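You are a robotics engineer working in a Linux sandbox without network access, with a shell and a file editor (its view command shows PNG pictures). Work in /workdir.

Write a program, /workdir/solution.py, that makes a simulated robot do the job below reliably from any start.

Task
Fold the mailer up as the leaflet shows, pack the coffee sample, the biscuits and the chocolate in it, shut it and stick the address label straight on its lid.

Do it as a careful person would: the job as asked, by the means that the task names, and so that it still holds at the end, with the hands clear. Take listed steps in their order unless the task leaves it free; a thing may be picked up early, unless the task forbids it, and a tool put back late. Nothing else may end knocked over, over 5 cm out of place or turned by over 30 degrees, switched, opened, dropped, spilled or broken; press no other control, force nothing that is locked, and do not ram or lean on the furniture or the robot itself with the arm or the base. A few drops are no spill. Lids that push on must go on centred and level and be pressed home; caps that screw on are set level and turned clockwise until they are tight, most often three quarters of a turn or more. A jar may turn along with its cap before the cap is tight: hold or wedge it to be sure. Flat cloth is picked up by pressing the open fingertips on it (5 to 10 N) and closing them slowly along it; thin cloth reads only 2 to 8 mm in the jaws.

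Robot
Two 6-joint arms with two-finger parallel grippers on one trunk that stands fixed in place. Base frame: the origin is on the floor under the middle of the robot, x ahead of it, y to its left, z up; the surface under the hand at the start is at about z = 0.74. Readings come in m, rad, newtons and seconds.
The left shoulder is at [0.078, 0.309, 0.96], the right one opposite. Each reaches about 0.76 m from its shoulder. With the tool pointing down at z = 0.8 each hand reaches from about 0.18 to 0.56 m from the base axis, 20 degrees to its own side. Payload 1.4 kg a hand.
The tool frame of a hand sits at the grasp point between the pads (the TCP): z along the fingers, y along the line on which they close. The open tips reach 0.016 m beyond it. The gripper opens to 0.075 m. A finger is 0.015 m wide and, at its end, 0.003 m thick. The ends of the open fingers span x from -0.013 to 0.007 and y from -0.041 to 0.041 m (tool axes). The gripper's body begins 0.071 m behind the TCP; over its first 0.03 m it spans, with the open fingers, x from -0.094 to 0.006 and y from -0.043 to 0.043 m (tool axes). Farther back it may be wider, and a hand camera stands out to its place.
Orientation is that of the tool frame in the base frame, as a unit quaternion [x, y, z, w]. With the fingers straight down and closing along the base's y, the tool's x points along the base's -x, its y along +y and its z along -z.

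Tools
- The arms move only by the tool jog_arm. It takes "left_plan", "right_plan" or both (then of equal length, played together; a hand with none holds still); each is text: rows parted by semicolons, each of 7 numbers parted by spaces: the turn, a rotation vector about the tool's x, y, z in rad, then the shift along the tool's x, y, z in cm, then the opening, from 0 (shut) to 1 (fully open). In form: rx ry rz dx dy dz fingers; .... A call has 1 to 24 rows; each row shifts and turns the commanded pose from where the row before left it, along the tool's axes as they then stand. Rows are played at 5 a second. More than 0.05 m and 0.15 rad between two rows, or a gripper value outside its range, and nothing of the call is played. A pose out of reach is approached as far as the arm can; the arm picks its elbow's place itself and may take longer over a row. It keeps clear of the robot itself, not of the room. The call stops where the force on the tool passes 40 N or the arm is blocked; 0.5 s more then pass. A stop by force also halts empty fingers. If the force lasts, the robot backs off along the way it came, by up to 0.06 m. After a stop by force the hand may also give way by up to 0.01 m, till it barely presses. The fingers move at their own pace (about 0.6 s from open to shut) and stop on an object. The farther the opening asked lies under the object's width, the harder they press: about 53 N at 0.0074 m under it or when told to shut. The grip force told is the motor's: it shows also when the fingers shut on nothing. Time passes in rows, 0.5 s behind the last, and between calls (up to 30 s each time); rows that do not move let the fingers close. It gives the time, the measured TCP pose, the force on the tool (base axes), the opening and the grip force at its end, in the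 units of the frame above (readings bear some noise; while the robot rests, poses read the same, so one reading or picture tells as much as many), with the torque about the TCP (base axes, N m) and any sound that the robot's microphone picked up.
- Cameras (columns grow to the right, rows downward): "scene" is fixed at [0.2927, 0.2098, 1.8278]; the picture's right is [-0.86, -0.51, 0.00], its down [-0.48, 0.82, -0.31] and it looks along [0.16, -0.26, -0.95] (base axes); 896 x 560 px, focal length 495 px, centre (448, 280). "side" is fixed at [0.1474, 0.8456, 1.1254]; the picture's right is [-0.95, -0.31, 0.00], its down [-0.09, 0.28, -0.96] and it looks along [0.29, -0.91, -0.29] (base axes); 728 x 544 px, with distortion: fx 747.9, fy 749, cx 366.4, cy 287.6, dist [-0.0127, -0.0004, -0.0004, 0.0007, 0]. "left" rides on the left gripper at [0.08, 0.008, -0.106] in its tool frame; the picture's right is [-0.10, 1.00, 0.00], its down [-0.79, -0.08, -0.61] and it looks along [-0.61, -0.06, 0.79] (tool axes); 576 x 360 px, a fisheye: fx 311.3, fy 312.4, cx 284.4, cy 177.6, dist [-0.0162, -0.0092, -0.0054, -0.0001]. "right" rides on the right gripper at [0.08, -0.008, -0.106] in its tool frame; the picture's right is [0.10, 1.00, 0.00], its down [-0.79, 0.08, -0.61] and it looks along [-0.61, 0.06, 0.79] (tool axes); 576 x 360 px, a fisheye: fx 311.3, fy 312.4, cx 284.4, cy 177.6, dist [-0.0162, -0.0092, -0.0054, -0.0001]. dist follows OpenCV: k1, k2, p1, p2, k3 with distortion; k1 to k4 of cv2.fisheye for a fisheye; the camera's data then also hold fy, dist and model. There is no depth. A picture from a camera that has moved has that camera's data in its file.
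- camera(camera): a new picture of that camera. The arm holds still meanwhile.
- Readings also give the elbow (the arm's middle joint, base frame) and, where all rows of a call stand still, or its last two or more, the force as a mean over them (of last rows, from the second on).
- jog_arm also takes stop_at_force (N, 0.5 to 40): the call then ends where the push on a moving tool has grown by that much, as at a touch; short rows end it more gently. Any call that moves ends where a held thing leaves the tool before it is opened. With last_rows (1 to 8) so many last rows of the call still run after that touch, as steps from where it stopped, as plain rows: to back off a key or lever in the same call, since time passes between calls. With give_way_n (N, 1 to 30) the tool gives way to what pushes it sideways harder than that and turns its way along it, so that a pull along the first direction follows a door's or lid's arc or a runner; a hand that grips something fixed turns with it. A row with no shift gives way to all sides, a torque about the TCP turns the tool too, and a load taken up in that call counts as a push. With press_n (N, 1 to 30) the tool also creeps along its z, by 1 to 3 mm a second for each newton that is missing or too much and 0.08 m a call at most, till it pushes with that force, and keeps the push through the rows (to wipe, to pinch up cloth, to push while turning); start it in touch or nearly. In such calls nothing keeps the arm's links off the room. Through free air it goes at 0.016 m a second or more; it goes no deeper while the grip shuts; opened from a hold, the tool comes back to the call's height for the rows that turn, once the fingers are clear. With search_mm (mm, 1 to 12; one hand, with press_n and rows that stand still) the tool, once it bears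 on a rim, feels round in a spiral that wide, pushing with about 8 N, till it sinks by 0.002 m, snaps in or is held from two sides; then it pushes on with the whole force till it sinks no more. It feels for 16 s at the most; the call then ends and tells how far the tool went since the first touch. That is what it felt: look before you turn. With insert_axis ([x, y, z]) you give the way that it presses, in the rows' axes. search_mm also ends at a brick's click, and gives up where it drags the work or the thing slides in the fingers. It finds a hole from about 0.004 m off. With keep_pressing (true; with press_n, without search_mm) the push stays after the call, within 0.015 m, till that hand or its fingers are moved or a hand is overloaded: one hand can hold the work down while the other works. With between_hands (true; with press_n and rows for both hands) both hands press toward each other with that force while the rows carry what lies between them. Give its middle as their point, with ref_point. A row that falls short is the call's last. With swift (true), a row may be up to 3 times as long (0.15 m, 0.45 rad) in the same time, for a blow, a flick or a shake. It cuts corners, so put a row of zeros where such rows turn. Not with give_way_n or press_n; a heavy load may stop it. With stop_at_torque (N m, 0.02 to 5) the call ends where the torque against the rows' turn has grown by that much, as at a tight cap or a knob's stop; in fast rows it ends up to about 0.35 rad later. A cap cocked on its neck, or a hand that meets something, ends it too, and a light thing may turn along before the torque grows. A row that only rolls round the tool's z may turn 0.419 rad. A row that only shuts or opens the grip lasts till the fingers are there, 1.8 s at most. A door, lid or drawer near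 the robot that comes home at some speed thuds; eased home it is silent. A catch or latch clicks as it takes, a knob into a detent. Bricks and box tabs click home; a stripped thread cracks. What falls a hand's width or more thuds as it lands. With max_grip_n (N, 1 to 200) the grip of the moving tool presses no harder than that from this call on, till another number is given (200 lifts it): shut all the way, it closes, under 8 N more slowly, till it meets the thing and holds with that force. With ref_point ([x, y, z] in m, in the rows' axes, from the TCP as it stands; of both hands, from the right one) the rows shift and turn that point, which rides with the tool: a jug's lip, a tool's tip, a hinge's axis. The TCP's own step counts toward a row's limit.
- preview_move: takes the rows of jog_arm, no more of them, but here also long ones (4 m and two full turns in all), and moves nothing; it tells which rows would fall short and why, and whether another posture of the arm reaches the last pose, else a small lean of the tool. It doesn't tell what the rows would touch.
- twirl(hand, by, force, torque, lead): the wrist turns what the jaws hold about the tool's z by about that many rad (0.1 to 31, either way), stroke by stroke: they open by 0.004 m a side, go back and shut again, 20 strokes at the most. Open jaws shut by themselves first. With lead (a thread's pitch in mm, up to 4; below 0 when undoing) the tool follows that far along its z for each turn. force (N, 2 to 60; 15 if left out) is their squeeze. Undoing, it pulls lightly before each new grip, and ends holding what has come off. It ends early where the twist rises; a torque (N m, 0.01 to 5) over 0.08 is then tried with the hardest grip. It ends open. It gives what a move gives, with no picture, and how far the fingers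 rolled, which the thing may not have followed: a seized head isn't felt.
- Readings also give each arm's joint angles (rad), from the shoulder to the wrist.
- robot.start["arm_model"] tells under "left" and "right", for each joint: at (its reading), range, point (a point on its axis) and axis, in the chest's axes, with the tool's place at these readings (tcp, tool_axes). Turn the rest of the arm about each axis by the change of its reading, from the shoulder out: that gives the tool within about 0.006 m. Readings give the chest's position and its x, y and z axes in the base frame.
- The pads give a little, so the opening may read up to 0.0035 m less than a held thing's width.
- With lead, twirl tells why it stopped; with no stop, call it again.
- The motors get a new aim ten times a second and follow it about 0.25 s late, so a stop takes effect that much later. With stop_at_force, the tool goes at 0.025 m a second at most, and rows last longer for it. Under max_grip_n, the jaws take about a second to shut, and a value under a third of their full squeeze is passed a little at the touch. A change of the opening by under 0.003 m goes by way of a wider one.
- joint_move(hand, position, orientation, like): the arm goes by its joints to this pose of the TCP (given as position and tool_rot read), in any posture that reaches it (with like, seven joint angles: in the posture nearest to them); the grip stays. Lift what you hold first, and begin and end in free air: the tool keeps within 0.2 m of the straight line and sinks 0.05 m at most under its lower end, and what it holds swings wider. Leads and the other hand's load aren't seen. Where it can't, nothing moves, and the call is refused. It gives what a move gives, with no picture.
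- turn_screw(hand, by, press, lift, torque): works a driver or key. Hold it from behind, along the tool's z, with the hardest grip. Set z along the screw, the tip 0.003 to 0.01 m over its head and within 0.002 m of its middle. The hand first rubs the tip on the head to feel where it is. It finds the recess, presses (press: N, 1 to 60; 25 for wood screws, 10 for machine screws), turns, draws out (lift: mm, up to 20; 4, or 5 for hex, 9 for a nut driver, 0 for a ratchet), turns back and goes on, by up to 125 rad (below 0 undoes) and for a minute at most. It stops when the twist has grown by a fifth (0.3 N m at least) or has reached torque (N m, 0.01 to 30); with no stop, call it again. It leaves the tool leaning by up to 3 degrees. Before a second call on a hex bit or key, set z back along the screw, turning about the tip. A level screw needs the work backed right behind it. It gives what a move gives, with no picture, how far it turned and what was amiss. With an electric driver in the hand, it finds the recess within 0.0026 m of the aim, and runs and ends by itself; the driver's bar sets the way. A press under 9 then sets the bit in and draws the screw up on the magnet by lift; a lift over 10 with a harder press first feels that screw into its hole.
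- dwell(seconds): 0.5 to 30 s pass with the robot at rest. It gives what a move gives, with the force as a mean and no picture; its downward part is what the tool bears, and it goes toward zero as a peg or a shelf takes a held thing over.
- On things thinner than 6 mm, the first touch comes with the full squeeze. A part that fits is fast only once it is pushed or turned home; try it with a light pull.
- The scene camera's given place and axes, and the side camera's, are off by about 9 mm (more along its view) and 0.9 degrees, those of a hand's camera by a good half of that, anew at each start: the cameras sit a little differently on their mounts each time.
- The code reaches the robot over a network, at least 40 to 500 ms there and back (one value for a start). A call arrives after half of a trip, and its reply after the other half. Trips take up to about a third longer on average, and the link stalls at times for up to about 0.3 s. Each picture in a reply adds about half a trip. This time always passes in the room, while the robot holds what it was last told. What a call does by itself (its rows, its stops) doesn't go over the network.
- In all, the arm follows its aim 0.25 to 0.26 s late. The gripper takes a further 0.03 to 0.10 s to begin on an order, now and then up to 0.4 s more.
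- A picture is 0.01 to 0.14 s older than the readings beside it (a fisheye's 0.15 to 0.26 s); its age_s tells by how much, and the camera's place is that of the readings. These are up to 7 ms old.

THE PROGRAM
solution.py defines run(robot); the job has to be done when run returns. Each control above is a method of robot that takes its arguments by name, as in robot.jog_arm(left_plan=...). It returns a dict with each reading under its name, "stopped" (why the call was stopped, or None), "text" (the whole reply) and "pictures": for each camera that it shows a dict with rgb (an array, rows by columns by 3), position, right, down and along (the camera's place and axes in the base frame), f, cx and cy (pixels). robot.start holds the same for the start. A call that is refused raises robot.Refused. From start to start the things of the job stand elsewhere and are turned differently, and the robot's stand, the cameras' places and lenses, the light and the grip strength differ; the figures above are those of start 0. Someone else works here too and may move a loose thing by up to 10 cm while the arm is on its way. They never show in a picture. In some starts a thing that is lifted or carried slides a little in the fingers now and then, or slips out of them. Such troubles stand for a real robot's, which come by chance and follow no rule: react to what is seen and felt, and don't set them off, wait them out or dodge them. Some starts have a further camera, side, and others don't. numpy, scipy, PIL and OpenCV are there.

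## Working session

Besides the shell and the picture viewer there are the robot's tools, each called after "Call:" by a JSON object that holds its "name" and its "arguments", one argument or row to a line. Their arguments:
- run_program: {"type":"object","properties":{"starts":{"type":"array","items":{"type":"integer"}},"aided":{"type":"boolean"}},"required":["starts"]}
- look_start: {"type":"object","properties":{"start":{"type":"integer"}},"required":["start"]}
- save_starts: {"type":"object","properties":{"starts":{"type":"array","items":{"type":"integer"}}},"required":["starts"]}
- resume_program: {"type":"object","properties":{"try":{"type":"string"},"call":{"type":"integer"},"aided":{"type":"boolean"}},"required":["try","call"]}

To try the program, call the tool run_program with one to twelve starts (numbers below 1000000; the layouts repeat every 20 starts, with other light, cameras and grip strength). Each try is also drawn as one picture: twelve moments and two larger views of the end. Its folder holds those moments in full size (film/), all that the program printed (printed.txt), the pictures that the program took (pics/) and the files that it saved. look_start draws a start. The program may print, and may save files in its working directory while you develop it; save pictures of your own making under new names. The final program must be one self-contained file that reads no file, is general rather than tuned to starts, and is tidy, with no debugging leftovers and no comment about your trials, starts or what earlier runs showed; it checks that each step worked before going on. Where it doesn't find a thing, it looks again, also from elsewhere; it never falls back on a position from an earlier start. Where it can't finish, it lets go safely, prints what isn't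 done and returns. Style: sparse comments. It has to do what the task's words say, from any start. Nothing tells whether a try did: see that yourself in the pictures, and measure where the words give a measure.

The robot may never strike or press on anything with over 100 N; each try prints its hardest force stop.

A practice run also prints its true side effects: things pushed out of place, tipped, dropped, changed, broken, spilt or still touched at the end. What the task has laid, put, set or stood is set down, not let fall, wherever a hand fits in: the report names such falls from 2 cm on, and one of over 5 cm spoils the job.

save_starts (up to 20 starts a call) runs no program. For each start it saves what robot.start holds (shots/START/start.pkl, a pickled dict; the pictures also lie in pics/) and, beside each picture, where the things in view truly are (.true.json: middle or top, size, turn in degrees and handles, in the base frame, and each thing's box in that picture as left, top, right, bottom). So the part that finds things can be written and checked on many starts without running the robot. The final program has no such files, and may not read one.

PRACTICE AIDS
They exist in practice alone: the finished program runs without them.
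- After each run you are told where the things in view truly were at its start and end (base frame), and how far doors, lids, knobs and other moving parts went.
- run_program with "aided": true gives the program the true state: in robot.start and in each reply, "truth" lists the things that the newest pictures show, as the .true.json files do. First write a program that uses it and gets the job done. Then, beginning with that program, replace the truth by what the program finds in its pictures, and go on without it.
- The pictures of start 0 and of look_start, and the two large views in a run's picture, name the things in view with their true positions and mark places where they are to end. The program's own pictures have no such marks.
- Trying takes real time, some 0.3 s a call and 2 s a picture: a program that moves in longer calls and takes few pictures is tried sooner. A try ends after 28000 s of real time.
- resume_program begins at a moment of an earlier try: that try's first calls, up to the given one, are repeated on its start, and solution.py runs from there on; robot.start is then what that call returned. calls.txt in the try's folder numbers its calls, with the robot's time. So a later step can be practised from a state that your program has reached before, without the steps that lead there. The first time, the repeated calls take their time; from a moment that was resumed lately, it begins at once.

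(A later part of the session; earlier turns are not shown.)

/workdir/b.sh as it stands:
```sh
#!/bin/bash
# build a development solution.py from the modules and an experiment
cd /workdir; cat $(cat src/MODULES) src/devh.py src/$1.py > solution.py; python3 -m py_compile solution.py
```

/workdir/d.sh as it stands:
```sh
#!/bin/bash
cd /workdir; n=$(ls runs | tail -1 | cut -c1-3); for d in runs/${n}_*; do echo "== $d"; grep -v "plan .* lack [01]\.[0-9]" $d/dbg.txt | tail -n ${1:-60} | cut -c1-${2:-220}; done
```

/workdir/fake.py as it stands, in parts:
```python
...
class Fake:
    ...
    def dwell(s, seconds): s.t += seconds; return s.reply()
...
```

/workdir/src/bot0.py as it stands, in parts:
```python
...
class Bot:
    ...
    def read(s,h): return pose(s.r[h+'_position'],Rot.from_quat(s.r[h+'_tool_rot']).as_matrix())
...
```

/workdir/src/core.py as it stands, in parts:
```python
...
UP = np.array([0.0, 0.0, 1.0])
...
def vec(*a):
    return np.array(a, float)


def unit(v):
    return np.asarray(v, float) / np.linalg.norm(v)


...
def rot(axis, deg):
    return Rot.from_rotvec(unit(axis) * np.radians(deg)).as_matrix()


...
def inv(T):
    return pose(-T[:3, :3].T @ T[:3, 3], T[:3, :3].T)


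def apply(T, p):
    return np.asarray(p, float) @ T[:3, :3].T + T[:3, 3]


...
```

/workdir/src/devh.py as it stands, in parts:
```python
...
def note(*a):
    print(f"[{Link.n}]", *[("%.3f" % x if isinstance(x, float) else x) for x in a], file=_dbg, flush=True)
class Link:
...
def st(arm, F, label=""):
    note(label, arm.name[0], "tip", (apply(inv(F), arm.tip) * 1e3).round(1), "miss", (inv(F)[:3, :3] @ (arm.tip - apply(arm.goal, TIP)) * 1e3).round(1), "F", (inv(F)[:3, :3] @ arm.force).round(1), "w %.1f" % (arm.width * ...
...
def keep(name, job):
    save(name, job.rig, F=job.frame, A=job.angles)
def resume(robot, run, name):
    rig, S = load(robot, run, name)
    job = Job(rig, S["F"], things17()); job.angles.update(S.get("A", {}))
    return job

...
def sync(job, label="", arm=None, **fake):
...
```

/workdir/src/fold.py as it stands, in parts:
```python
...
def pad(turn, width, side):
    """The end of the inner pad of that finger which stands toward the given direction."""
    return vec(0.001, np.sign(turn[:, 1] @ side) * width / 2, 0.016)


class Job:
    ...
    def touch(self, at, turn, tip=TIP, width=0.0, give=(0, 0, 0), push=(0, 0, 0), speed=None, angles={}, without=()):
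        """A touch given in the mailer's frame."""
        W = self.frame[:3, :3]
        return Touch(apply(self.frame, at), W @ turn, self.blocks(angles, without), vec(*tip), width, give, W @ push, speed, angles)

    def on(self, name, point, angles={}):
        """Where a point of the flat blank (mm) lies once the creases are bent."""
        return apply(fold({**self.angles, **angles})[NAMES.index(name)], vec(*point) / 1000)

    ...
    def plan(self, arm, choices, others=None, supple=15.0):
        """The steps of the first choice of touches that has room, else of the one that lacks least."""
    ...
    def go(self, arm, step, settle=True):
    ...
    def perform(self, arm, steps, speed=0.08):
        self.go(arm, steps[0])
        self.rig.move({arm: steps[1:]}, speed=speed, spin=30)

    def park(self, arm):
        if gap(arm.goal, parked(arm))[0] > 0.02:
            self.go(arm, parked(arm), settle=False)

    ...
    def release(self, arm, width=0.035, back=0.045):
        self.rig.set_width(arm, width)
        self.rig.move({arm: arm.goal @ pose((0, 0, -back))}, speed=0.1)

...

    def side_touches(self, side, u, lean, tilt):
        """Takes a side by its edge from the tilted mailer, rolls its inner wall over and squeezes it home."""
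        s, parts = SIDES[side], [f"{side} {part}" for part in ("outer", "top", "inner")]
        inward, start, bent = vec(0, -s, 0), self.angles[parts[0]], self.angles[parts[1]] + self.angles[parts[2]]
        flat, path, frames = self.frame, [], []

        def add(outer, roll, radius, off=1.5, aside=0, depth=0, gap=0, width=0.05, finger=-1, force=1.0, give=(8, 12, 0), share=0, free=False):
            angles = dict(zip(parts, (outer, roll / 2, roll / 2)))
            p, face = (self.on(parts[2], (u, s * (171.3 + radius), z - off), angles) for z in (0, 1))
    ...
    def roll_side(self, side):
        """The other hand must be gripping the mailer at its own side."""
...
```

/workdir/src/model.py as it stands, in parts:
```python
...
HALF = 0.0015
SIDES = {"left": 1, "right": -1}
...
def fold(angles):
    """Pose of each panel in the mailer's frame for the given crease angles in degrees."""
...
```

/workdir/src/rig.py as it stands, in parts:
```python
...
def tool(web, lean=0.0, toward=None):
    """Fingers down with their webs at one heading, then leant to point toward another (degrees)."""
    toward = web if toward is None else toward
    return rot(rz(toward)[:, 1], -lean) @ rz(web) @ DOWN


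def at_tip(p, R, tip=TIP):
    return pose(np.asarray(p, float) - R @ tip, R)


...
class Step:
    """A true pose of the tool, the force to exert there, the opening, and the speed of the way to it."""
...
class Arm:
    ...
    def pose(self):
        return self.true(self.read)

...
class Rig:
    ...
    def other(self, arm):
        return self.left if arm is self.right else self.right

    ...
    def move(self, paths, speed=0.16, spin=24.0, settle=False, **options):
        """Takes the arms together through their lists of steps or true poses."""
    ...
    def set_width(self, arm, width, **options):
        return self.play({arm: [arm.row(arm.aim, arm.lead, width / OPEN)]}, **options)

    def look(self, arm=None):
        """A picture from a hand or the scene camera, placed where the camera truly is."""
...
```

View /workdir/tmp/m.png

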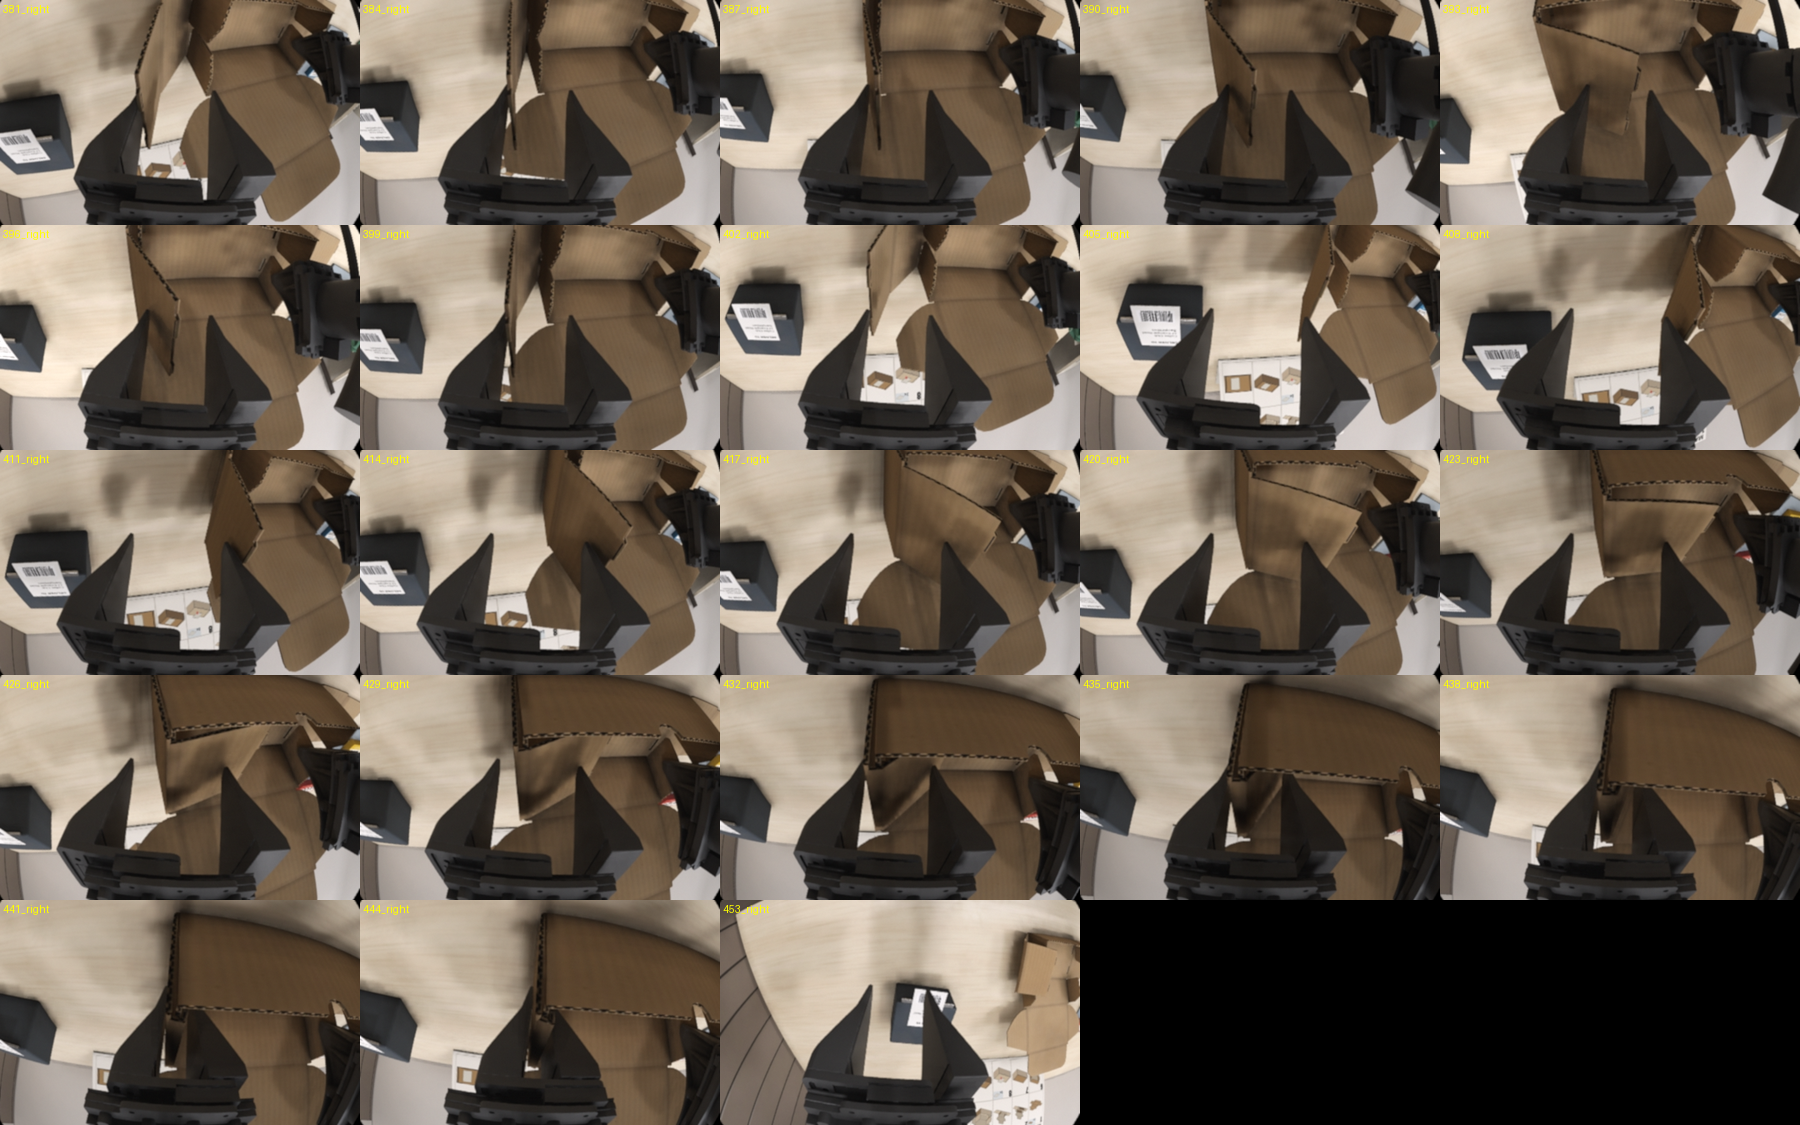

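```bash
cd /workdir; cat > src/x2.py <<'EOF'
def main(robot):
    job=resume(robot,'044_start17','held'); rig=job.rig
    L,R=rig.left,rig.right
    job.roll_side('right')
    sync(job,'pre',R); st(R,job.frame,'pre')
    if not FAKE: keep('pre',job)
    for w in (0.012,0.0105):
        rig.set_width(R,w); st(R,job.frame,'w'); sync(job,'w',R)
    rig.set_width(R,0,max_grip_n=7); st(R,job.frame,'7N'); sync(job,'7N',R)
    rig.robot.dwell(seconds=2); sync(job,'dwell',R)
    rig.move({R:Step(R.goal,-8*UP)}); st(R,job.frame,'down'); sync(job,'down',R)
    rig.set_width(R,0,max_grip_n=200); st(R,job.frame,'full'); sync(job,'full',R)
    rig.move({R:Step(R.goal)})
    rig.set_width(R,0.02); sync(job,'open',R)
EOF
./b.sh x2; python3 fake.py
```

```text
  plan right lack 0.0  choice 0
pre r tip [ -4.1 -91.2  25.5] miss [0. 0. 0.] F [0. 0. 0.] w 14.0
w r tip [ -4.1 -91.2  25.5] miss [0. 0. 0.] F [0. 0. 0.] w 12.0
w r tip [ -4.1 -91.2  25.5] miss [0. 0. 0.] F [0. 0. 0.] w 10.5
7N r tip [ -4.1 -91.2  25.5] miss [0. 0. 0.] F [0. 0. 0.] w 0.0
down r tip [ -4.1 -91.2  25.5] miss [0. 0. 0.] F [0. 0. 0.] w 0.0
full r tip [ -4.1 -91.2  25.5] miss [0. 0. 0.] F [0. 0. 0.] w 0.0
robot time 31 s, cpu 2 s
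```

Call:
{"name": "resume_program", "arguments": {
  "try": "044_start17",
  "call": 313,
  "aided": true
}}

```text
start 17: the program ran to its end; ended at 605 s after 46 calls; force stops 0; side effects: gift box left front ear is still touched; gift box left back ear is still touched; gift box right roll is still touched; gift box right inner is still touched; picture: runs/051_start17/film.png
truly, at the start (base frame, m): mailer middle [0.341, -0.033, 0.741], turned -101.0 degrees; coffee sample middle [0.593, 0.288, 0.756], turned 88.0 degrees; mailer inside top [0.345, -0.034, 0.743], turned -101.0 degrees; biscuits middle [0.499, 0.302, 0.756], turned 79.0 degrees; chocolate middle [0.407, 0.305, 0.756], turned 87.0 degrees; address label middle [0.436, -0.362, 0.815], turned -101.0 degrees; mailer right outer wall middle [0.317, -0.16, 0.741], turned to -0.0 degrees (shut 90.0, open 0.0); mailer right wall top middle [0.309, -0.198, 0.741], turned to 0.0 degrees (shut 90.0, open 0.0); mailer right front ear middle [0.228, -0.13, 0.741], turned to -0.0 degrees (shut 90.0, open 0.0); mailer right back ear middle [0.41, -0.165, 0.741], turned to 0.0 degrees (shut 90.0, open 0.0); mailer front wall middle [0.249, -0.015, 0.741], turned to 0.0 degrees (shut 90.0, open 0.0); mailer back wall middle [0.434, -0.051, 0.741], turned to -0.0 degrees (shut 90.0, open 0.0); mailer right inner wall middle [0.302, -0.235, 0.741], turned to 0.0 degrees (shut 90.0, open 0.0); mailer right lid wing middle [0.504, -0.176, 0.741], turned to 0.0 degrees (shut 90.0, open 0.0); mailer left outer wall middle [0.366, 0.093, 0.741], turned to -0.0 degrees (shut 90.0, open 0.0); mailer lid middle [0.525, -0.069, 0.741], turned to -0.0 degrees (shut 90.0, open 0.0)
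truly, at the end (base frame, m): mailer middle [0.352, -0.012, 0.741], turned -92.0 degrees; coffee sample middle [0.594, 0.289, 0.756], turned 88.0 degrees; mailer inside top [0.356, -0.012, 0.743], turned -92.0 degrees; biscuits middle [0.5, 0.303, 0.756], turned 79.0 degrees; chocolate middle [0.408, 0.306, 0.756], turned 87.0 degrees; address label middle [0.436, -0.362, 0.815], turned -101.0 degrees; mailer left back ear middle [0.39, 0.074, 0.777], turned to 95.9 degrees (shut 90.0, open 0.0); mailer right wall top middle [0.346, -0.174, 0.757], turned to 87.8 degrees (shut 90.0, open 0.0); mailer right inner wall middle [0.346, -0.167, 0.795], turned to 2.6 degrees (shut 90.0, open 0.0); mailer right outer wall middle [0.347, -0.14, 0.748], turned to 10.1 degrees (shut 90.0, open 0.0); mailer left front ear middle [0.32, 0.076, 0.778], turned to 97.1 degrees (shut 90.0, open 0.0); mailer right front ear middle [0.312, -0.104, 0.778], turned to 81.2 degrees (shut 90.0, open 0.0); mailer left outer wall middle [0.357, 0.117, 0.742], turned to 0.2 degrees (shut 90.0, open 0.0); mailer right back ear middle [0.383, -0.102, 0.777], turned to 91.7 degrees (shut 90.0, open 0.0); mailer left wall top middle [0.359, 0.156, 0.742], turned to -0.0 degrees (shut 90.0, open 0.0); mailer back wall middle [0.413, -0.014, 0.777], turned to 86.7 degrees (shut 90.0, open 0.0)
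truly, parts that move: mailer right outer wall turns from 90 (shut) to 0 (open) degrees: -0 at the start, -0 to 67.2 on the way, 10.1 at the end; mailer right wall top turns from 90 (shut) to 0 (open) degrees: 0 at the start, 0 to 90.4 on the way, 87.8 at the end; mailer right front ear turns from 90 (shut) to 0 (open) degrees: -0 at the start, -0 to 86.8 on the way, 81.2 at the end; mailer right back ear turns from 90 (shut) to 0 (open) degrees: 0 at the start, 0 to 91.8 on the way, 91.7 at the end; mailer front wall turns from 90 (shut) to 0 (open) degrees: 0 at the start, 0 to 84.6 on the way, 84.5 at the end; mailer back wall turns from 90 (shut) to 0 (open) degrees: -0 at the start, -0 to 86.8 on the way, 86.7 at the end; mailer right inner wall turns from 90 (shut) to 0 (open) degrees: 0 at the start, 0 to 9 on the way, 2.6 at the end; mailer right lid wing turns from 90 (shut) to 0 (open) degrees: 0 at the start, 0 to 0.2 on the way, 0.2 at the end
```

```bash
cd /workdir; ./d.sh 60 220
```

```text
== runs/051_start17
[330] pre [0.355, -0.025, 0.741] 2.000 0 back=86 Lbackear=90 Lfrontear=87 Rbackear=92 Rfrontear=81 Rinner=6 Router=18 Rtop=89
[330] pre r tip [  -8.6 -149.4   27.1] miss [  0.2 -54.4   1.6] F [ 3.5 -3.4  2.5] w 14.7
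[330] CHECKPOINT pre
[331] w r tip [  -9.  -150.1   27.4] miss [ -0.1 -55.1   1.9] F [ 3.1 -4.   2.1] w 12.7
[334] w [0.355, -0.024, 0.741] 2.000 0 back=86 Lbackear=90 Lfrontear=87 Rbackear=92 Rfrontear=81 Rinner=5 Router=18 Rtop=89
[335] w r tip [ -10.5 -150.6   26.9] miss [ -1.6 -54.6   1.4] F [ 1.  -5.6  3.2] w 11.3
[338] w [0.354, -0.023, 0.741] 1.000 0 back=86 Lbackear=90 Lfrontear=88 Rbackear=92 Rfrontear=81 Rinner=4 Router=18 Rtop=89
[339] 7N r tip [ -12.6 -149.8   25. ] miss [ -6.4 -52.6  -0.5] F [ 1.1 -5.4  2.9] w 2.5
[342] 7N [0.354, -0.016, 0.742] -1.000 0 back=86 Lbackear=94 Lfrontear=93 Rbackear=92 Rfrontear=81 Router=14 Rtop=87
[346] dwell [0.354, -0.015, 0.741] -1.000 0 back=86 Lbackear=94 Lfrontear=94 Rbackear=92 Rfrontear=81 Router=14 Rtop=87
[347] down r tip [ -14.4 -155.4   18.7] miss [-11.7 -50.1  -6.8] F [ 1.7 -6.2  5.6] w 2.8
[350] down [0.352, -0.012, 0.742] -2.000 0 back=87 Lbackear=96 Lfrontear=97 Rbackear=92 Rfrontear=81 Rinner=2 Router=10 Rtop=90
[351] full r tip [  -9.8 -158.5   18.5] miss [-11.1 -50.2  -7.1] F [ 2.2 -6.3  4.2] w 2.8
[354] full [0.352, -0.012, 0.742] -2.000 0 back=87 Lbackear=96 Lfrontear=97 Rbackear=92 Rfrontear=81 Rinner=2 Router=10 Rtop=90
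[359] open [0.352, -0.012, 0.741] -2.000 0 back=87 Lbackear=96 Lfrontear=97 Rbackear=92 Rfrontear=81 Rinner=3 Router=10 Rtop=88
```

```bash
cd /workdir; sed -n 313,332p runs/051_start17/calls.txt | cut -c1-200; cat runs/051_start17/dbg.txt | head -3; python3 - <<'EOF'
from PIL import Image
im=Image.open('/workdir/runs/051_start17/film.png'); print(im.size)
EOF
```

```text
313 552.0 s camera
314 554.8 s jog_arm
315 555.8 s jog_arm
316 556.8 s jog_arm
317 557.8 s jog_arm
318 558.7 s jog_arm
319 561.7 s jog_arm
320 562.6 s jog_arm
321 563.6 s jog_arm
322 564.5 s jog_arm
323 566.8 s jog_arm
324 568.8 s jog_arm
325 574.7 s jog_arm
326 580.3 s jog_arm
327 584.2 s jog_arm
328 584.5 s camera
329 584.9 s camera
330 585.3 s camera
331 586.4 s jog_arm
332 586.7 s camera
[313]   plan right lack 0.0  choice 0
[330] pre [0.355, -0.025, 0.741] 2.000 0 back=86 Lbackear=90 Lfrontear=87 Rbackear=92 Rfrontear=81 Rinner=6 Router=18 Rtop=89
[330] pre r tip [  -8.6 -149.4   27.1] miss [  0.2 -54.4   1.6] F [ 3.5 -3.4  2.5] w 14.7
(1280, 1000)
```

View /workdir/runs/051_start17/film.png

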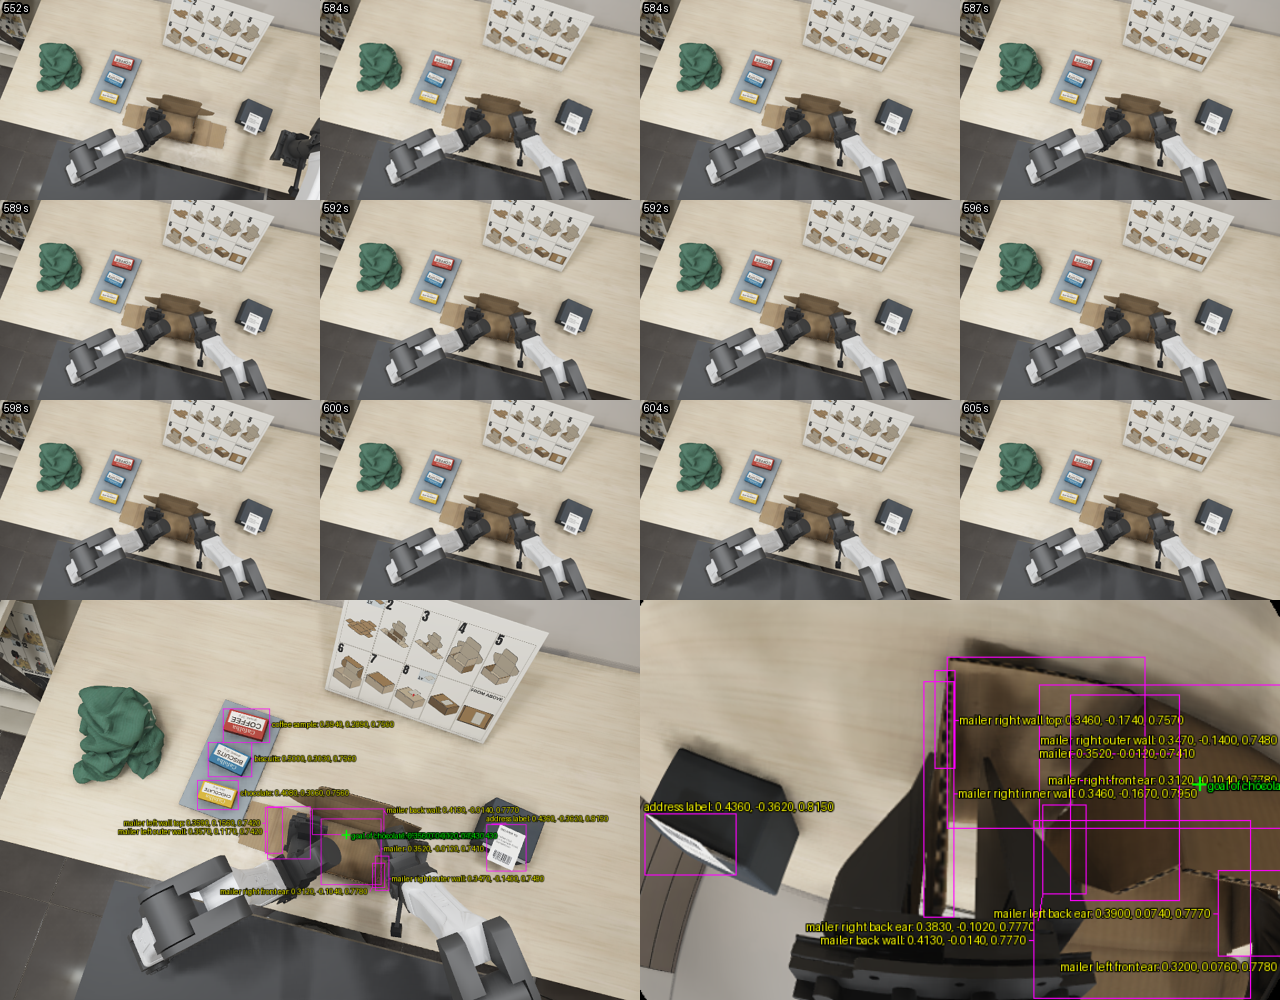

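```bash
cd /workdir; cat > src/x2.py <<'EOF'
def main(robot):
    job=resume(robot,'044_start17','held'); rig=job.rig
    L,R=rig.left,rig.right
    class P:
        def __getattr__(s,n): return getattr(robot,n)
        def jog_arm(s,**kw):
            p=robot.r.preview_move(**{k:v for k,v in kw.items() if k.endswith('_plan')})
            r=robot.jog_arm(**kw)
            note('prev',len(next(iter(kw.values())).split(';')),p['text'][:600].replace('\n',' | '),{k:v for k,v in p.items() if k not in('text','pictures')})
            note('   at',(apply(inv(job.frame),r['right_position'])*1e3).round(),r['right_joint angles'], r['time_s'])
            return r
    rig.robot=P()
    job.roll_side('right')
    note(Link.last['text'])
    sync(job,'pre',R); st(R,job.frame,'pre')
EOF
./b.sh x2
```

```text
(no output)
```

Call:
{"name": "resume_program", "arguments": {
  "try": "044_start17",
  "call": 313,
  "aided": true
}}

```text
start 17: the program ran to its end; ended at 591 s after 33 calls; force stops 0; side effects: gift box left front ear is still touched; gift box left back ear is still touched; gift box right roll is still touched; gift box right inner is still touched; picture: runs/052_start17/film.png
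truly, at the start (base frame, m): mailer middle [0.341, -0.033, 0.741], turned -101.0 degrees; coffee sample middle [0.593, 0.288, 0.756], turned 88.0 degrees; mailer inside top [0.345, -0.034, 0.743], turned -101.0 degrees; biscuits middle [0.499, 0.302, 0.756], turned 79.0 degrees; chocolate middle [0.407, 0.305, 0.756], turned 87.0 degrees; address label middle [0.436, -0.362, 0.815], turned -101.0 degrees; mailer right outer wall middle [0.317, -0.16, 0.741], turned to -0.0 degrees (shut 90.0, open 0.0); mailer right wall top middle [0.309, -0.198, 0.741], turned to 0.0 degrees (shut 90.0, open 0.0); mailer right front ear middle [0.228, -0.13, 0.741], turned to -0.0 degrees (shut 90.0, open 0.0); mailer right back ear middle [0.41, -0.165, 0.741], turned to 0.0 degrees (shut 90.0, open 0.0); mailer front wall middle [0.249, -0.015, 0.741], turned to 0.0 degrees (shut 90.0, open 0.0); mailer back wall middle [0.434, -0.051, 0.741], turned to -0.0 degrees (shut 90.0, open 0.0); mailer right inner wall middle [0.302, -0.235, 0.741], turned to 0.0 degrees (shut 90.0, open 0.0); mailer right lid wing middle [0.504, -0.176, 0.741], turned to 0.0 degrees (shut 90.0, open 0.0); mailer left outer wall middle [0.366, 0.093, 0.741], turned to -0.0 degrees (shut 90.0, open 0.0); mailer lid middle [0.525, -0.069, 0.741], turned to -0.0 degrees (shut 90.0, open 0.0)
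truly, at the end (base frame, m): mailer middle [0.355, -0.025, 0.741], turned -88.0 degrees; coffee sample middle [0.593, 0.288, 0.756], turned 88.0 degrees; mailer inside top [0.359, -0.025, 0.743], turned -88.0 degrees; biscuits middle [0.499, 0.302, 0.756], turned 79.0 degrees; chocolate middle [0.407, 0.305, 0.756], turned 87.0 degrees; address label middle [0.436, -0.362, 0.815], turned -101.0 degrees; mailer left back ear middle [0.387, 0.067, 0.777], turned to 89.1 degrees (shut 90.0, open 0.0); mailer right wall top middle [0.361, -0.184, 0.769], turned to 86.7 degrees (shut 90.0, open 0.0); mailer right inner wall middle [0.361, -0.17, 0.804], turned to 5.3 degrees (shut 90.0, open 0.0); mailer right outer wall middle [0.36, -0.152, 0.753], turned to 19.6 degrees (shut 90.0, open 0.0); mailer left front ear middle [0.316, 0.065, 0.778], turned to 86.3 degrees (shut 90.0, open 0.0); mailer right front ear middle [0.323, -0.12, 0.778], turned to 81.4 degrees (shut 90.0, open 0.0); mailer left outer wall middle [0.35, 0.104, 0.742], turned to 0.5 degrees (shut 90.0, open 0.0); mailer right back ear middle [0.394, -0.112, 0.777], turned to 91.7 degrees (shut 90.0, open 0.0); mailer left wall top middle [0.349, 0.143, 0.742], turned to -0.0 degrees (shut 90.0, open 0.0); mailer back wall middle [0.417, -0.022, 0.777], turned to 86.0 degrees (shut 90.0, open 0.0)
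truly, parts that move: mailer right outer wall turns from 90 (shut) to 0 (open) degrees: -0 at the start, -0 to 67.1 on the way, 19.6 at the end; mailer right wall top turns from 90 (shut) to 0 (open) degrees: 0 at the start, 0 to 86.9 on the way, 86.7 at the end; mailer right front ear turns from 90 (shut) to 0 (open) degrees: -0 at the start, -0 to 86.8 on the way, 81.4 at the end; mailer right back ear turns from 90 (shut) to 0 (open) degrees: 0 at the start, 0 to 91.8 on the way, 91.7 at the end; mailer front wall turns from 90 (shut) to 0 (open) degrees: 0 at the start, 0 to 84.6 on the way, 84.6 at the end; mailer back wall turns from 90 (shut) to 0 (open) degrees: -0 at the start, -0 to 86.2 on the way, 86 at the end; mailer right inner wall turns from 90 (shut) to 0 (open) degrees: 0 at the start, 0 to 9.3 on the way, 5.3 at the end; mailer right lid wing turns from 90 (shut) to 0 (open) degrees: 0 at the start, 0 to 0.2 on the way, 0.2 at the end
```

```bash
cd /workdir; ./d.sh 32 700
```

```text
== runs/052_start17
[324] prev 7 every row is in reach {'stopped': None, 'every row is in reach': '', 'truth': [{'name': 'mailer', 'centre': [0.355, -0.026, 0.76], 'size': [0.186, 0.118, 0.003], 'yaw': -88.0, 'tilt': 11, 'foot_top_z': [0.74, 0.78]}, {'name': 'coffee sample', 'centre': [0.593, 0.288, 0.756], 'size': [0.1, 0.056, 0.017], 'yaw': 88.0, 'tilt': 0, 'foot_top_z': [0.748, 0.765]}, {'name': 'mailer inside', 'top': [0.359, -0.025, 0.761], 'size': [0.142, 0.091], 'yaw': -88.0}, {'name': 'biscuits', 'centre': [0.499, 0.302, 0.756], 'size': [0.09, 0.052, 0.016], 'yaw': 79.0, 'tilt': 0, 'foot_top_z': [0.748, 0.764]}, {'name': 'chocolate', 'centre': [0.407, 0.305, 0.756], 'size': [0.085, 0.045, 0.016], 'yaw':
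[324]    at [   8. -205.   73.] [0.002, 0.169, 0.0, 2.44, 0.129, 1.216, 0.213] 571.500
[325] prev 6 every row is in reach {'stopped': None, 'every row is in reach': '', 'truth': [{'name': 'mailer', 'centre': [0.355, -0.026, 0.76], 'size': [0.186, 0.118, 0.003], 'yaw': -88.0, 'tilt': 11, 'foot_top_z': [0.74, 0.78]}, {'name': 'coffee sample', 'centre': [0.593, 0.288, 0.756], 'size': [0.1, 0.056, 0.017], 'yaw': 88.0, 'tilt': 0, 'foot_top_z': [0.748, 0.765]}, {'name': 'mailer inside', 'top': [0.359, -0.025, 0.761], 'size': [0.142, 0.091], 'yaw': -88.0}, {'name': 'biscuits', 'centre': [0.499, 0.302, 0.756], 'size': [0.09, 0.052, 0.016], 'yaw': 79.0, 'tilt': 0, 'foot_top_z': [0.748, 0.764]}, {'name': 'chocolate', 'centre': [0.407, 0.305, 0.756], 'size': [0.085, 0.045, 0.016], 'yaw':
[325]    at [  10. -183.   92.] [0.084, 0.105, 0.0, 2.424, 0.166, 1.248, 0.295] 573.900
[326] prev 24 every row is in reach {'stopped': None, 'every row is in reach': '', 'truth': [{'name': 'mailer', 'centre': [0.356, -0.028, 0.742], 'size': [0.186, 0.118, 0.003], 'yaw': -87.0, 'tilt': 0, 'foot_top_z': [0.74, 0.743]}, {'name': 'coffee sample', 'centre': [0.593, 0.288, 0.756], 'size': [0.1, 0.056, 0.017], 'yaw': 88.0, 'tilt': 0, 'foot_top_z': [0.748, 0.765]}, {'name': 'mailer inside', 'top': [0.36, -0.028, 0.743], 'size': [0.142, 0.091], 'yaw': -87.0}, {'name': 'biscuits', 'centre': [0.499, 0.302, 0.756], 'size': [0.09, 0.052, 0.016], 'yaw': 79.0, 'tilt': 0, 'foot_top_z': [0.748, 0.764]}, {'name': 'chocolate', 'centre': [0.407, 0.305, 0.756], 'size': [0.085, 0.045, 0.016], 'yaw'
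[326]    at [   7. -102.  137.] [0.45, 0.056, 0.0, 2.222, 0.405, 1.541, 0.567] 580.100
[327] prev 24 every row is in reach {'stopped': None, 'every row is in reach': '', 'truth': [{'name': 'mailer', 'centre': [0.356, -0.028, 0.741], 'size': [0.186, 0.118, 0.003], 'yaw': -87.0, 'tilt': 0, 'foot_top_z': [0.74, 0.743]}, {'name': 'coffee sample', 'centre': [0.593, 0.288, 0.756], 'size': [0.1, 0.056, 0.017], 'yaw': 88.0, 'tilt': 0, 'foot_top_z': [0.748, 0.765]}, {'name': 'mailer inside', 'top': [0.36, -0.028, 0.743], 'size': [0.142, 0.091], 'yaw': -87.0}, {'name': 'biscuits', 'centre': [0.499, 0.302, 0.756], 'size': [0.09, 0.052, 0.016], 'yaw': 79.0, 'tilt': 0, 'foot_top_z': [0.748, 0.764]}, {'name': 'chocolate', 'centre': [0.407, 0.305, 0.756], 'size': [0.085, 0.045, 0.016], 'yaw'
[327]    at [  11. -141.  133.] [0.284, 0.012, 0.0, 2.302, 0.354, 1.417, 0.44] 585.900
[328] prev 16 every row is in reach {'stopped': None, 'every row is in reach': '', 'truth': [{'name': 'mailer', 'centre': [0.356, -0.028, 0.741], 'size': [0.186, 0.118, 0.003], 'yaw': -87.0, 'tilt': 0, 'foot_top_z': [0.74, 0.743]}, {'name': 'coffee sample', 'centre': [0.593, 0.288, 0.756], 'size': [0.1, 0.056, 0.017], 'yaw': 88.0, 'tilt': 0, 'foot_top_z': [0.748, 0.765]}, {'name': 'mailer inside', 'top': [0.36, -0.028, 0.743], 'size': [0.142, 0.091], 'yaw': -87.0}, {'name': 'biscuits', 'centre': [0.499, 0.302, 0.756], 'size': [0.09, 0.052, 0.016], 'yaw': 79.0, 'tilt': 0, 'foot_top_z': [0.748, 0.764]}, {'name': 'chocolate', 'centre': [0.407, 0.305, 0.756], 'size': [0.085, 0.045, 0.016], 'yaw'
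[328]    at [   5. -132.   46.] [0.602, 0.323, 0.0, 2.328, 0.159, 2.002, 0.609] 590.200
[328] time_s: 590.2
left_position: [0.3762, 0.074, 0.7745]
left_tool_rot: [-0.001, 0.908, 0.02, 0.418]
left_force: [-1.1, 5.0, 11.8]
left_moment: [-0.44, 0.51, 0.01]
left_grip_width: 0.0019
left_grasp_force: 54.1
left_joint angles: [0.817, 0.497, 0.0, 2.347, -0.353, 2.189, 0.606]
left_elbow: [0.1621, 0.1929, 1.1939]
right_position: [0.3453, -0.1603, 0.7879]
right_tool_rot: [0.038, 0.963, -0.082, 0.252]
right_force: [4.1, -3.6, 2.8]
right_moment: [-0.3, 0.0, -0.07]
right_grip_width: 0.0153
right_grasp_force: 4.0
right_joint angles: [0.602, 0.323, 0.0, 2.328, 0.159, 2.002, 0.609]
right_elbow: [0.1468, -0.2386, 1.2083]
right joints allow a turn about the tool's z of: [1.396, -1.396]
chest position: [-0.0001, -0.0, 0.9602]
chest axes: [[1.0, 0.0, 0.0001], [0.0, 1.0, 0.0001], [-0.0001, -0.0001, 1.0]]
[331] pre [0.355, -0.025, 0.741] 2.000 0 back=86 Lbackear=89 Lfrontear=86 Rbackear=92 Rfrontear=81 Rinner=5 Router=20 Rtop=87
[331] pre r tip [  -7.2 -149.1   28.9] miss [  1.6 -54.1   3.3] F [ 4.  -3.7  2.8] w 15.3
```

```bash
cd /workdir; cat > src/x4.py <<'EOF'
def main(robot):
    job=resume(robot,'044_start17','held'); rig=job.rig
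    L,R=rig.left,rig.right
    class P:
        T=R.sent.copy()
        def __getattr__(s,n): return getattr(robot,n)
        def jog_arm(s,**kw):
            if 'right_plan' in kw:
                rows=np.array([r.split() for r in kw['right_plan'].split(';')],float)
                out=[]
                for r in rows:
                    s.T=s.T@pose(r[3:6]/100,Rot.from_rotvec(r[:3]).as_matrix()); out.append(((apply(inv(job.frame),s.T[:3,3])*1e3).round().astype(int)[1:].tolist(),round(r[6]*75)))
                print(out)
            return robot.jog_arm(**kw)
    rig.robot=P()
    job.roll_side('right')
EOF
./b.sh x4; python3 fake.py | tail -5
```

```text
[([-201, 83], 50), ([-197, 87], 50), ([-194, 91], 50), ([-189, 93], 50), ([-183, 96], 50), ([-178, 99], 50)]
[([-171, 106], 50), ([-163, 113], 50), ([-156, 120], 50), ([-148, 127], 50), ([-141, 134], 50), ([-130, 138], 45), ([-119, 143], 45), ([-109, 140], 45), ([-98, 144], 45), ([-88, 144], 45), ([-79, 145], 45), ([-69, 146], 45), ([-58, 145], 45), ([-48, 144], 45), ([-39, 142], 45), ([-37, 134], 45), ([-32, 124], 45), ([-41, 141], 45), ([-51, 144], 45), ([-60, 148], 45), ([-71, 142], 45), ([-81, 141], 45), ([-92, 139], 45), ([-103, 138], 45)]
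[([-113, 137], 45), ([-120, 148], 45), ([-128, 155], 45), ([-136, 161], 45), ([-144, 168], 45), ([-152, 174], 45), ([-163, 167], 70), ([-174, 164], 70), ([-185, 162], 70), ([-195, 159], 70), ([-206, 153], 70), ([-217, 148], 70), ([-228, 145], 70), ([-221, 135], 70), ([-218, 125], 70), ([-215, 115], 70), ([-212, 105], 70), ([-202, 120], 70), ([-189, 125], 70), ([-176, 130], 70), ([-167, 132], 70), ([-157, 134], 70), ([-148, 135], 70), ([-138, 133], 70)]
[([-129, 133], 70), ([-118, 132], 70), ([-107, 130], 70), ([-97, 127], 70), ([-86, 125], 70), ([-85, 111], 70), ([-80, 103], 70), ([-76, 102], 70), ([-74, 94], 70), ([-78, 72], 70), ([-74, 65], 60), ([-75, 58], 50), ([-76, 51], 50), ([-80, 43], 38), ([-92, 36], 25), ([-93, 44], 14)]
robot time 23 s, cpu 1 s
```

```bash
cd /workdir; python3 - <<'EOF'
s=open('src/fold.py').read()
a=s.index("    def side_touches(")
s=s[:a]+'''    def side_touch(self, side, outer, roll, radius, off, aside, width, finger, force=0.0, give=(10, 12, 0), shift=(0, 0), free=False):
        """A pad's end (finger 1: the inner one) at a place on a side's inner wall."""
        s, parts = SIDES[side], [f"{side} {part}" for part in ("outer", "top", "inner")]
        angles = dict(zip(parts, (outer, min(0.8 * roll, 90), roll - min(0.8 * roll, 90))))
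        p, face = (self.on(parts[2], (-5, s * (171.3 + radius), z - off), angles) for z in (0, 1))
        swing, inward = rot((1, 0, 0), -s * aside), vec(0, -s, 0)
        turn = swing @ tool(0, 20)
        at = p - (shift[0] * swing @ UP + shift[1] * inward) / 1000
        return self.touch(at, turn, pad(turn, width, finger * inward), width, give, force * unit(face - p), angles=angles, without=() if free else parts)

    def roll_of(self, side):
        return self.angles[f"{side} outer"], self.angles[f"{side} top"] + self.angles[f"{side} inner"]

    def raise_side(self, side, tilt=12):
        """The other hand tilts the mailer so that a finger gets under this side's edge and can bend it up and over."""
        arm, s, flat = self.rig.arms[side], SIDES[side], self.frame
        other, (start, bent) = self.rig.other(arm), self.roll_of(side)
        pivot, grasp = vec(0, -s * 0.0932, -HALF), inv(flat) @ other.goal
        path, holds = [], []
        for outer, roll, shift, share in ((0, 0, (-12, 18), 1), (0, 0, (28, 16), 1), (0, 0, (28, 0), 1),
                                          (13, 10, (28, -2), 0.5), (31, 10, (28, -2), 0), (max(35, 50 - start), 10, (28, -2), 0)):
            self.frame = flat @ pose(pivot, rot((1, 0, 0), s * share * tilt)) @ pose(-pivot)
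            path.append(self.side_touch(side, start + outer, bent + roll, 68, 0, 22 + share * tilt, 0.055, -1, roll / 10, shift=shift, free=shift[1] > 0))
            holds.append((self.frame, Step(self.frame @ grasp, other.push)))
        self.frame = flat
        for outer, roll, aside, force in ((68, 15, 15, 1.5), (80, 15, 10, 1.5), (91, 25, 10, 1.5), (91, 55, 18, 1.5), (91, 88, 22, 1.5),
                                          (88, 60, 18, 0), (70, 48, 14, 0), (50, 40, 12, 0)):
            path.append(self.side_touch(side, outer, max(roll, bent), 40, 2, aside, 0.045, -1, force))
        path.append(self.side_touch(side, 48, 40, 95, 8, 12, 0.045, -1))
        steps = self.plan(arm, [path], [holds[0][1], holds[-1][1]])
        self.rig.move({other: holds[0][1]}, speed=0.05, spin=12, settle=True)
        self.frame = holds[0][0]
        self.go(arm, steps[0])
        self.frame = flat
        self.rig.move({arm: steps[1:3]}, speed=0.05)
        self.rig.move({arm: steps[3:5], other: [hold for _, hold in holds[3:5]]}, speed=0.05, spin=12)
        self.rig.move({arm: steps[5:-4]}, speed=0.06)
        self.rig.move({arm: steps[-4:]}, speed=0.08)
        self.angles.update({f"{side} outer": 48, f"{side} top": 40, f"{side} inner": 2})

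    def roll_side(self, side):
        """One finger rolls the inner wall over and down while the other backs the outer wall."""
        arm, (start, bent) = self.rig.arms[side], self.roll_of(side)
        path = [self.side_touch(side, start, bent, radius, 25, 15, 0.07, 1, free=True) for radius in (85, 42)]
        for outer, roll, off in ((start + 5, bent, 4.5), (75, bent + 5, 4.5), (91, 60, 3.5), (91, 80, 2), (91, 100, 2)):
            path.append(self.side_touch(side, outer, max(roll, bent), 45, off, 15, 0.07, 1, 1.5, (6, 12, 0)))
        for roll, radius, width, aside in ((115, 47, 0.06, 10), (135, 50, 0.05, 5), (152, 50, 0.038, 0), (168, 48, 0.025, 0), (180, 46, 0.014, 0)):
            path.append(self.side_touch(side, 90, roll, radius, 2, aside, width, 1, 2, (0, 10, 0)))
        self.perform(arm, self.plan(arm, [path]), 0.05)
'''
open('src/fold.py','w').write(s)
EOF
cat > src/x2.py <<'EOF'
def main(robot):
    job=resume(robot,'044_start17','held'); rig=job.rig
    L,R=rig.left,rig.right
    job.raise_side('right')
    sync(job,'raised',R)
    if not FAKE: keep('raised',job)
    job.roll_side('right')
    sync(job,'pre',R); st(R,job.frame,'pre')
    if not FAKE: keep('pre',job)
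    for w in (0.0105,):
        rig.set_width(R,w); st(R,job.frame,'w'); sync(job,'w',R)
    rig.set_width(R,0,max_grip_n=7); st(R,job.frame,'7N'); sync(job,'7N',R)
    rig.move({R:Step(R.goal,-8*UP)}); st(R,job.frame,'down'); sync(job,'down',R)
    rig.set_width(R,0,max_grip_n=200); st(R,job.frame,'full'); sync(job,'full',R)
    rig.move({R:Step(R.goal)})
    rig.set_width(R,0.02); sync(job,'open',R)
EOF
./b.sh x2; python3 fake.py
```

```text
  plan right lack 0.0  choice 0
  plan right lack 0.0  choice 0
pre r tip [ -4.1 -91.2  25.5] miss [-0. -0.  0.] F [0. 0. 0.] w 14.0
w r tip [ -4.1 -91.2  25.5] miss [-0. -0.  0.] F [0. 0. 0.] w 10.5
7N r tip [ -4.1 -91.2  25.5] miss [-0. -0.  0.] F [0. 0. 0.] w 0.0
down r tip [ -4.1 -91.2  25.5] miss [-0. -0. -0.] F [0. 0. 0.] w 0.0
full r tip [ -4.1 -91.2  25.5] miss [-0. -0. -0.] F [0. 0. 0.] w 0.0
robot time 29 s, cpu 1 s
```

Call:
{"name": "resume_program", "arguments": {
  "try": "044_start17",
  "call": 313,
  "aided": true
}}

```text
start 17: the program ran to its end; ended at 608 s after 48 calls; force stops 0; side effects: gift box left front ear is still touched; gift box left back ear is still touched; picture: runs/053_start17/film.png
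truly, at the start (base frame, m): mailer middle [0.341, -0.033, 0.741], turned -101.0 degrees; coffee sample middle [0.593, 0.288, 0.756], turned 88.0 degrees; mailer inside top [0.345, -0.034, 0.743], turned -101.0 degrees; biscuits middle [0.499, 0.302, 0.756], turned 79.0 degrees; chocolate middle [0.407, 0.305, 0.756], turned 87.0 degrees; address label middle [0.436, -0.362, 0.815], turned -101.0 degrees; mailer right outer wall middle [0.317, -0.16, 0.741], turned to -0.0 degrees (shut 90.0, open 0.0); mailer right wall top middle [0.309, -0.198, 0.741], turned to 0.0 degrees (shut 90.0, open 0.0); mailer right front ear middle [0.228, -0.13, 0.741], turned to -0.0 degrees (shut 90.0, open 0.0); mailer right back ear middle [0.41, -0.165, 0.741], turned to 0.0 degrees (shut 90.0, open 0.0); mailer front wall middle [0.249, -0.015, 0.741], turned to 0.0 degrees (shut 90.0, open 0.0); mailer back wall middle [0.434, -0.051, 0.741], turned to -0.0 degrees (shut 90.0, open 0.0); mailer right inner wall middle [0.302, -0.235, 0.741], turned to 0.0 degrees (shut 90.0, open 0.0); mailer right lid wing middle [0.504, -0.176, 0.741], turned to 0.0 degrees (shut 90.0, open 0.0); mailer left outer wall middle [0.366, 0.093, 0.741], turned to -0.0 degrees (shut 90.0, open 0.0); mailer lid middle [0.525, -0.069, 0.741], turned to -0.0 degrees (shut 90.0, open 0.0)
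truly, at the end (base frame, m): mailer middle [0.36, -0.029, 0.742], turned -86.0 degrees; coffee sample middle [0.593, 0.288, 0.756], turned 88.0 degrees; mailer inside top [0.364, -0.029, 0.743], turned -86.0 degrees; biscuits middle [0.499, 0.302, 0.756], turned 79.0 degrees; chocolate middle [0.407, 0.305, 0.756], turned 87.0 degrees; address label middle [0.436, -0.362, 0.815], turned -101.0 degrees; mailer right inner wall middle [0.366, -0.115, 0.78], turned to 109.6 degrees (shut 90.0, open 0.0); mailer right outer wall middle [0.367, -0.122, 0.777], turned to 89.9 degrees (shut 90.0, open 0.0); mailer left back ear middle [0.388, 0.065, 0.778], turned to 86.4 degrees (shut 90.0, open 0.0); mailer right front ear middle [0.331, -0.122, 0.778], turned to 89.6 degrees (shut 90.0, open 0.0); mailer right wall top middle [0.367, -0.119, 0.814], turned to 69.3 degrees (shut 90.0, open 0.0); mailer right back ear middle [0.401, -0.116, 0.778], turned to 89.6 degrees (shut 90.0, open 0.0); mailer left front ear middle [0.317, 0.061, 0.778], turned to 82.5 degrees (shut 90.0, open 0.0); mailer left outer wall middle [0.35, 0.099, 0.742], turned to 0.6 degrees (shut 90.0, open 0.0); mailer left wall top middle [0.347, 0.138, 0.742], turned to -0.0 degrees (shut 90.0, open 0.0); mailer left lid wing middle [0.419, 0.084, 0.87], turned to 0.2 degrees (shut 90.0, open 0.0)
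truly, parts that move: mailer right outer wall turns from 90 (shut) to 0 (open) degrees: -0 at the start, -0 to 90.4 on the way, 89.9 at the end; mailer right wall top turns from 90 (shut) to 0 (open) degrees: 0 at the start, 0 to 92 on the way, 69.3 at the end; mailer right front ear turns from 90 (shut) to 0 (open) degrees: -0 at the start, -0 to 90.8 on the way, 89.6 at the end; mailer right back ear turns from 90 (shut) to 0 (open) degrees: 0 at the start, 0 to 91.8 on the way, 89.6 at the end; mailer front wall turns from 90 (shut) to 0 (open) degrees: 0 at the start, 0 to 84.8 on the way, 84.8 at the end; mailer back wall turns from 90 (shut) to 0 (open) degrees: -0 at the start, -0 to 86.4 on the way, 86.3 at the end; mailer right inner wall turns from 90 (shut) to 0 (open) degrees: 0 at the start, 0 to 109.9 on the way, 109.6 at the end; mailer right lid wing turns from 90 (shut) to 0 (open) degrees: 0 at the start, 0 to 0.2 on the way, 0.2 at the end
```

```bash
cd /workdir; ./d.sh 32 220
```

```text
== runs/053_start17
[330] raised [0.36, -0.029, 0.741] 4.000 0 back=86 front=85 Lbackear=86 Lfrontear=82 Rinner=2
[330] CHECKPOINT raised
[340] pre [0.36, -0.029, 0.741] 4.000 0 Lbackear=86 Lfrontear=82 Rbackear=89 Rfrontear=89 Rinner=92 Router=89 Rtop=78
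[340] pre r tip [ -0.9 -88.8  30.8] miss [3.2 2.4 5.2] F [2.3 2.6 2.7] w 16.8
[340] CHECKPOINT pre
[341] STOPPED stopped in row 1 (right hand): the held thing left the tool; the commanded pose is now the measured one
[341] w r tip [ -0.8 -90.8  31.6] miss [0. 0. 0.] F [-0.8  0.4  1.4] w 10.1
[344] w [0.36, -0.029, 0.742] 4.000 0 Lbackear=86 Lfrontear=83 Rbackear=90 Rfrontear=90 Rinner=110 Router=90 Rtop=69
[345] 7N r tip [ -0.7 -91.   31.6] miss [ 0.1 -0.2  0. ] F [-1.2 -0.7  1.9] w 9.7
[348] 7N [0.36, -0.029, 0.742] 4.000 0 Lbackear=86 Lfrontear=83 Rbackear=90 Rfrontear=90 Rinner=110 Router=90 Rtop=69
[349] down r tip [ -2.3 -90.6  30.2] miss [-1.5  0.2 -1.4] F [2.7 1.8 6.4] w 9.7
[352] down [0.36, -0.029, 0.742] 4.000 0 Lbackear=86 Lfrontear=82 Rbackear=90 Rfrontear=90 Rinner=110 Router=90 Rtop=69
[353] full r tip [ -2.4 -91.   29.9] miss [-1.6 -0.2 -1.6] F [2.3 1.2 8.2] w 8.6
[356] full [0.36, -0.029, 0.742] 4.000 0 Lbackear=86 Lfrontear=82 Rbackear=90 Rfrontear=90 Rinner=110 Router=90 Rtop=70
[361] open [0.36, -0.029, 0.742] 4.000 0 Lbackear=86 Lfrontear=82 Rbackear=90 Rfrontear=90 Rinner=110 Router=90 Rtop=69
```

```bash
cd /workdir; cat > src/x2.py <<'EOF'
def main(robot):
    job=resume(robot,'053_start17','pre'); rig=job.rig
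    L,R=rig.left,rig.right
    rig.set_width(R,0.0105); note(Link.last and Link.last['text'])
    rig.set_width(R,0); sync(job,'full',R,right_outer=90,right_top=70,right_inner=110)
    job.release(R,0.035,0.07); sync(job,'released',R)
    if not FAKE: keep('stuck',job)
    job.park(R)
    job.release(L,0.03,0.06); sync(job,'both',R)
    W=job.frame
    for k,(p,web,lean) in enumerate((((0.0,0.0,0.09),-75,0),((0.0,-0.03,0.09),-75,10))):
        try:
            job.go(L,W@at_tip(vec(*p),tool(web,lean)))
            rig.look(L)
        except Failed as e: note(e)
    job.park(L)
    for k,(p,web,lean) in enumerate((((0.0,-0.09,0.09),90,0),)):
        try:
            job.go(R,W@at_tip(vec(*p),tool(web,lean)))
            rig.look(R)
        except Failed as e: note(e)
    sync(job,'end',R)
EOF
sed -i 's/^    def dwell(s, seconds).*/&\n    def camera(s, camera): return dict(pictures={camera: s.start["pictures"][camera]}, text="")/' fake.py
./b.sh x2; python3 fake.py
```

```text
None
robot time 28 s, cpu 16 s
```

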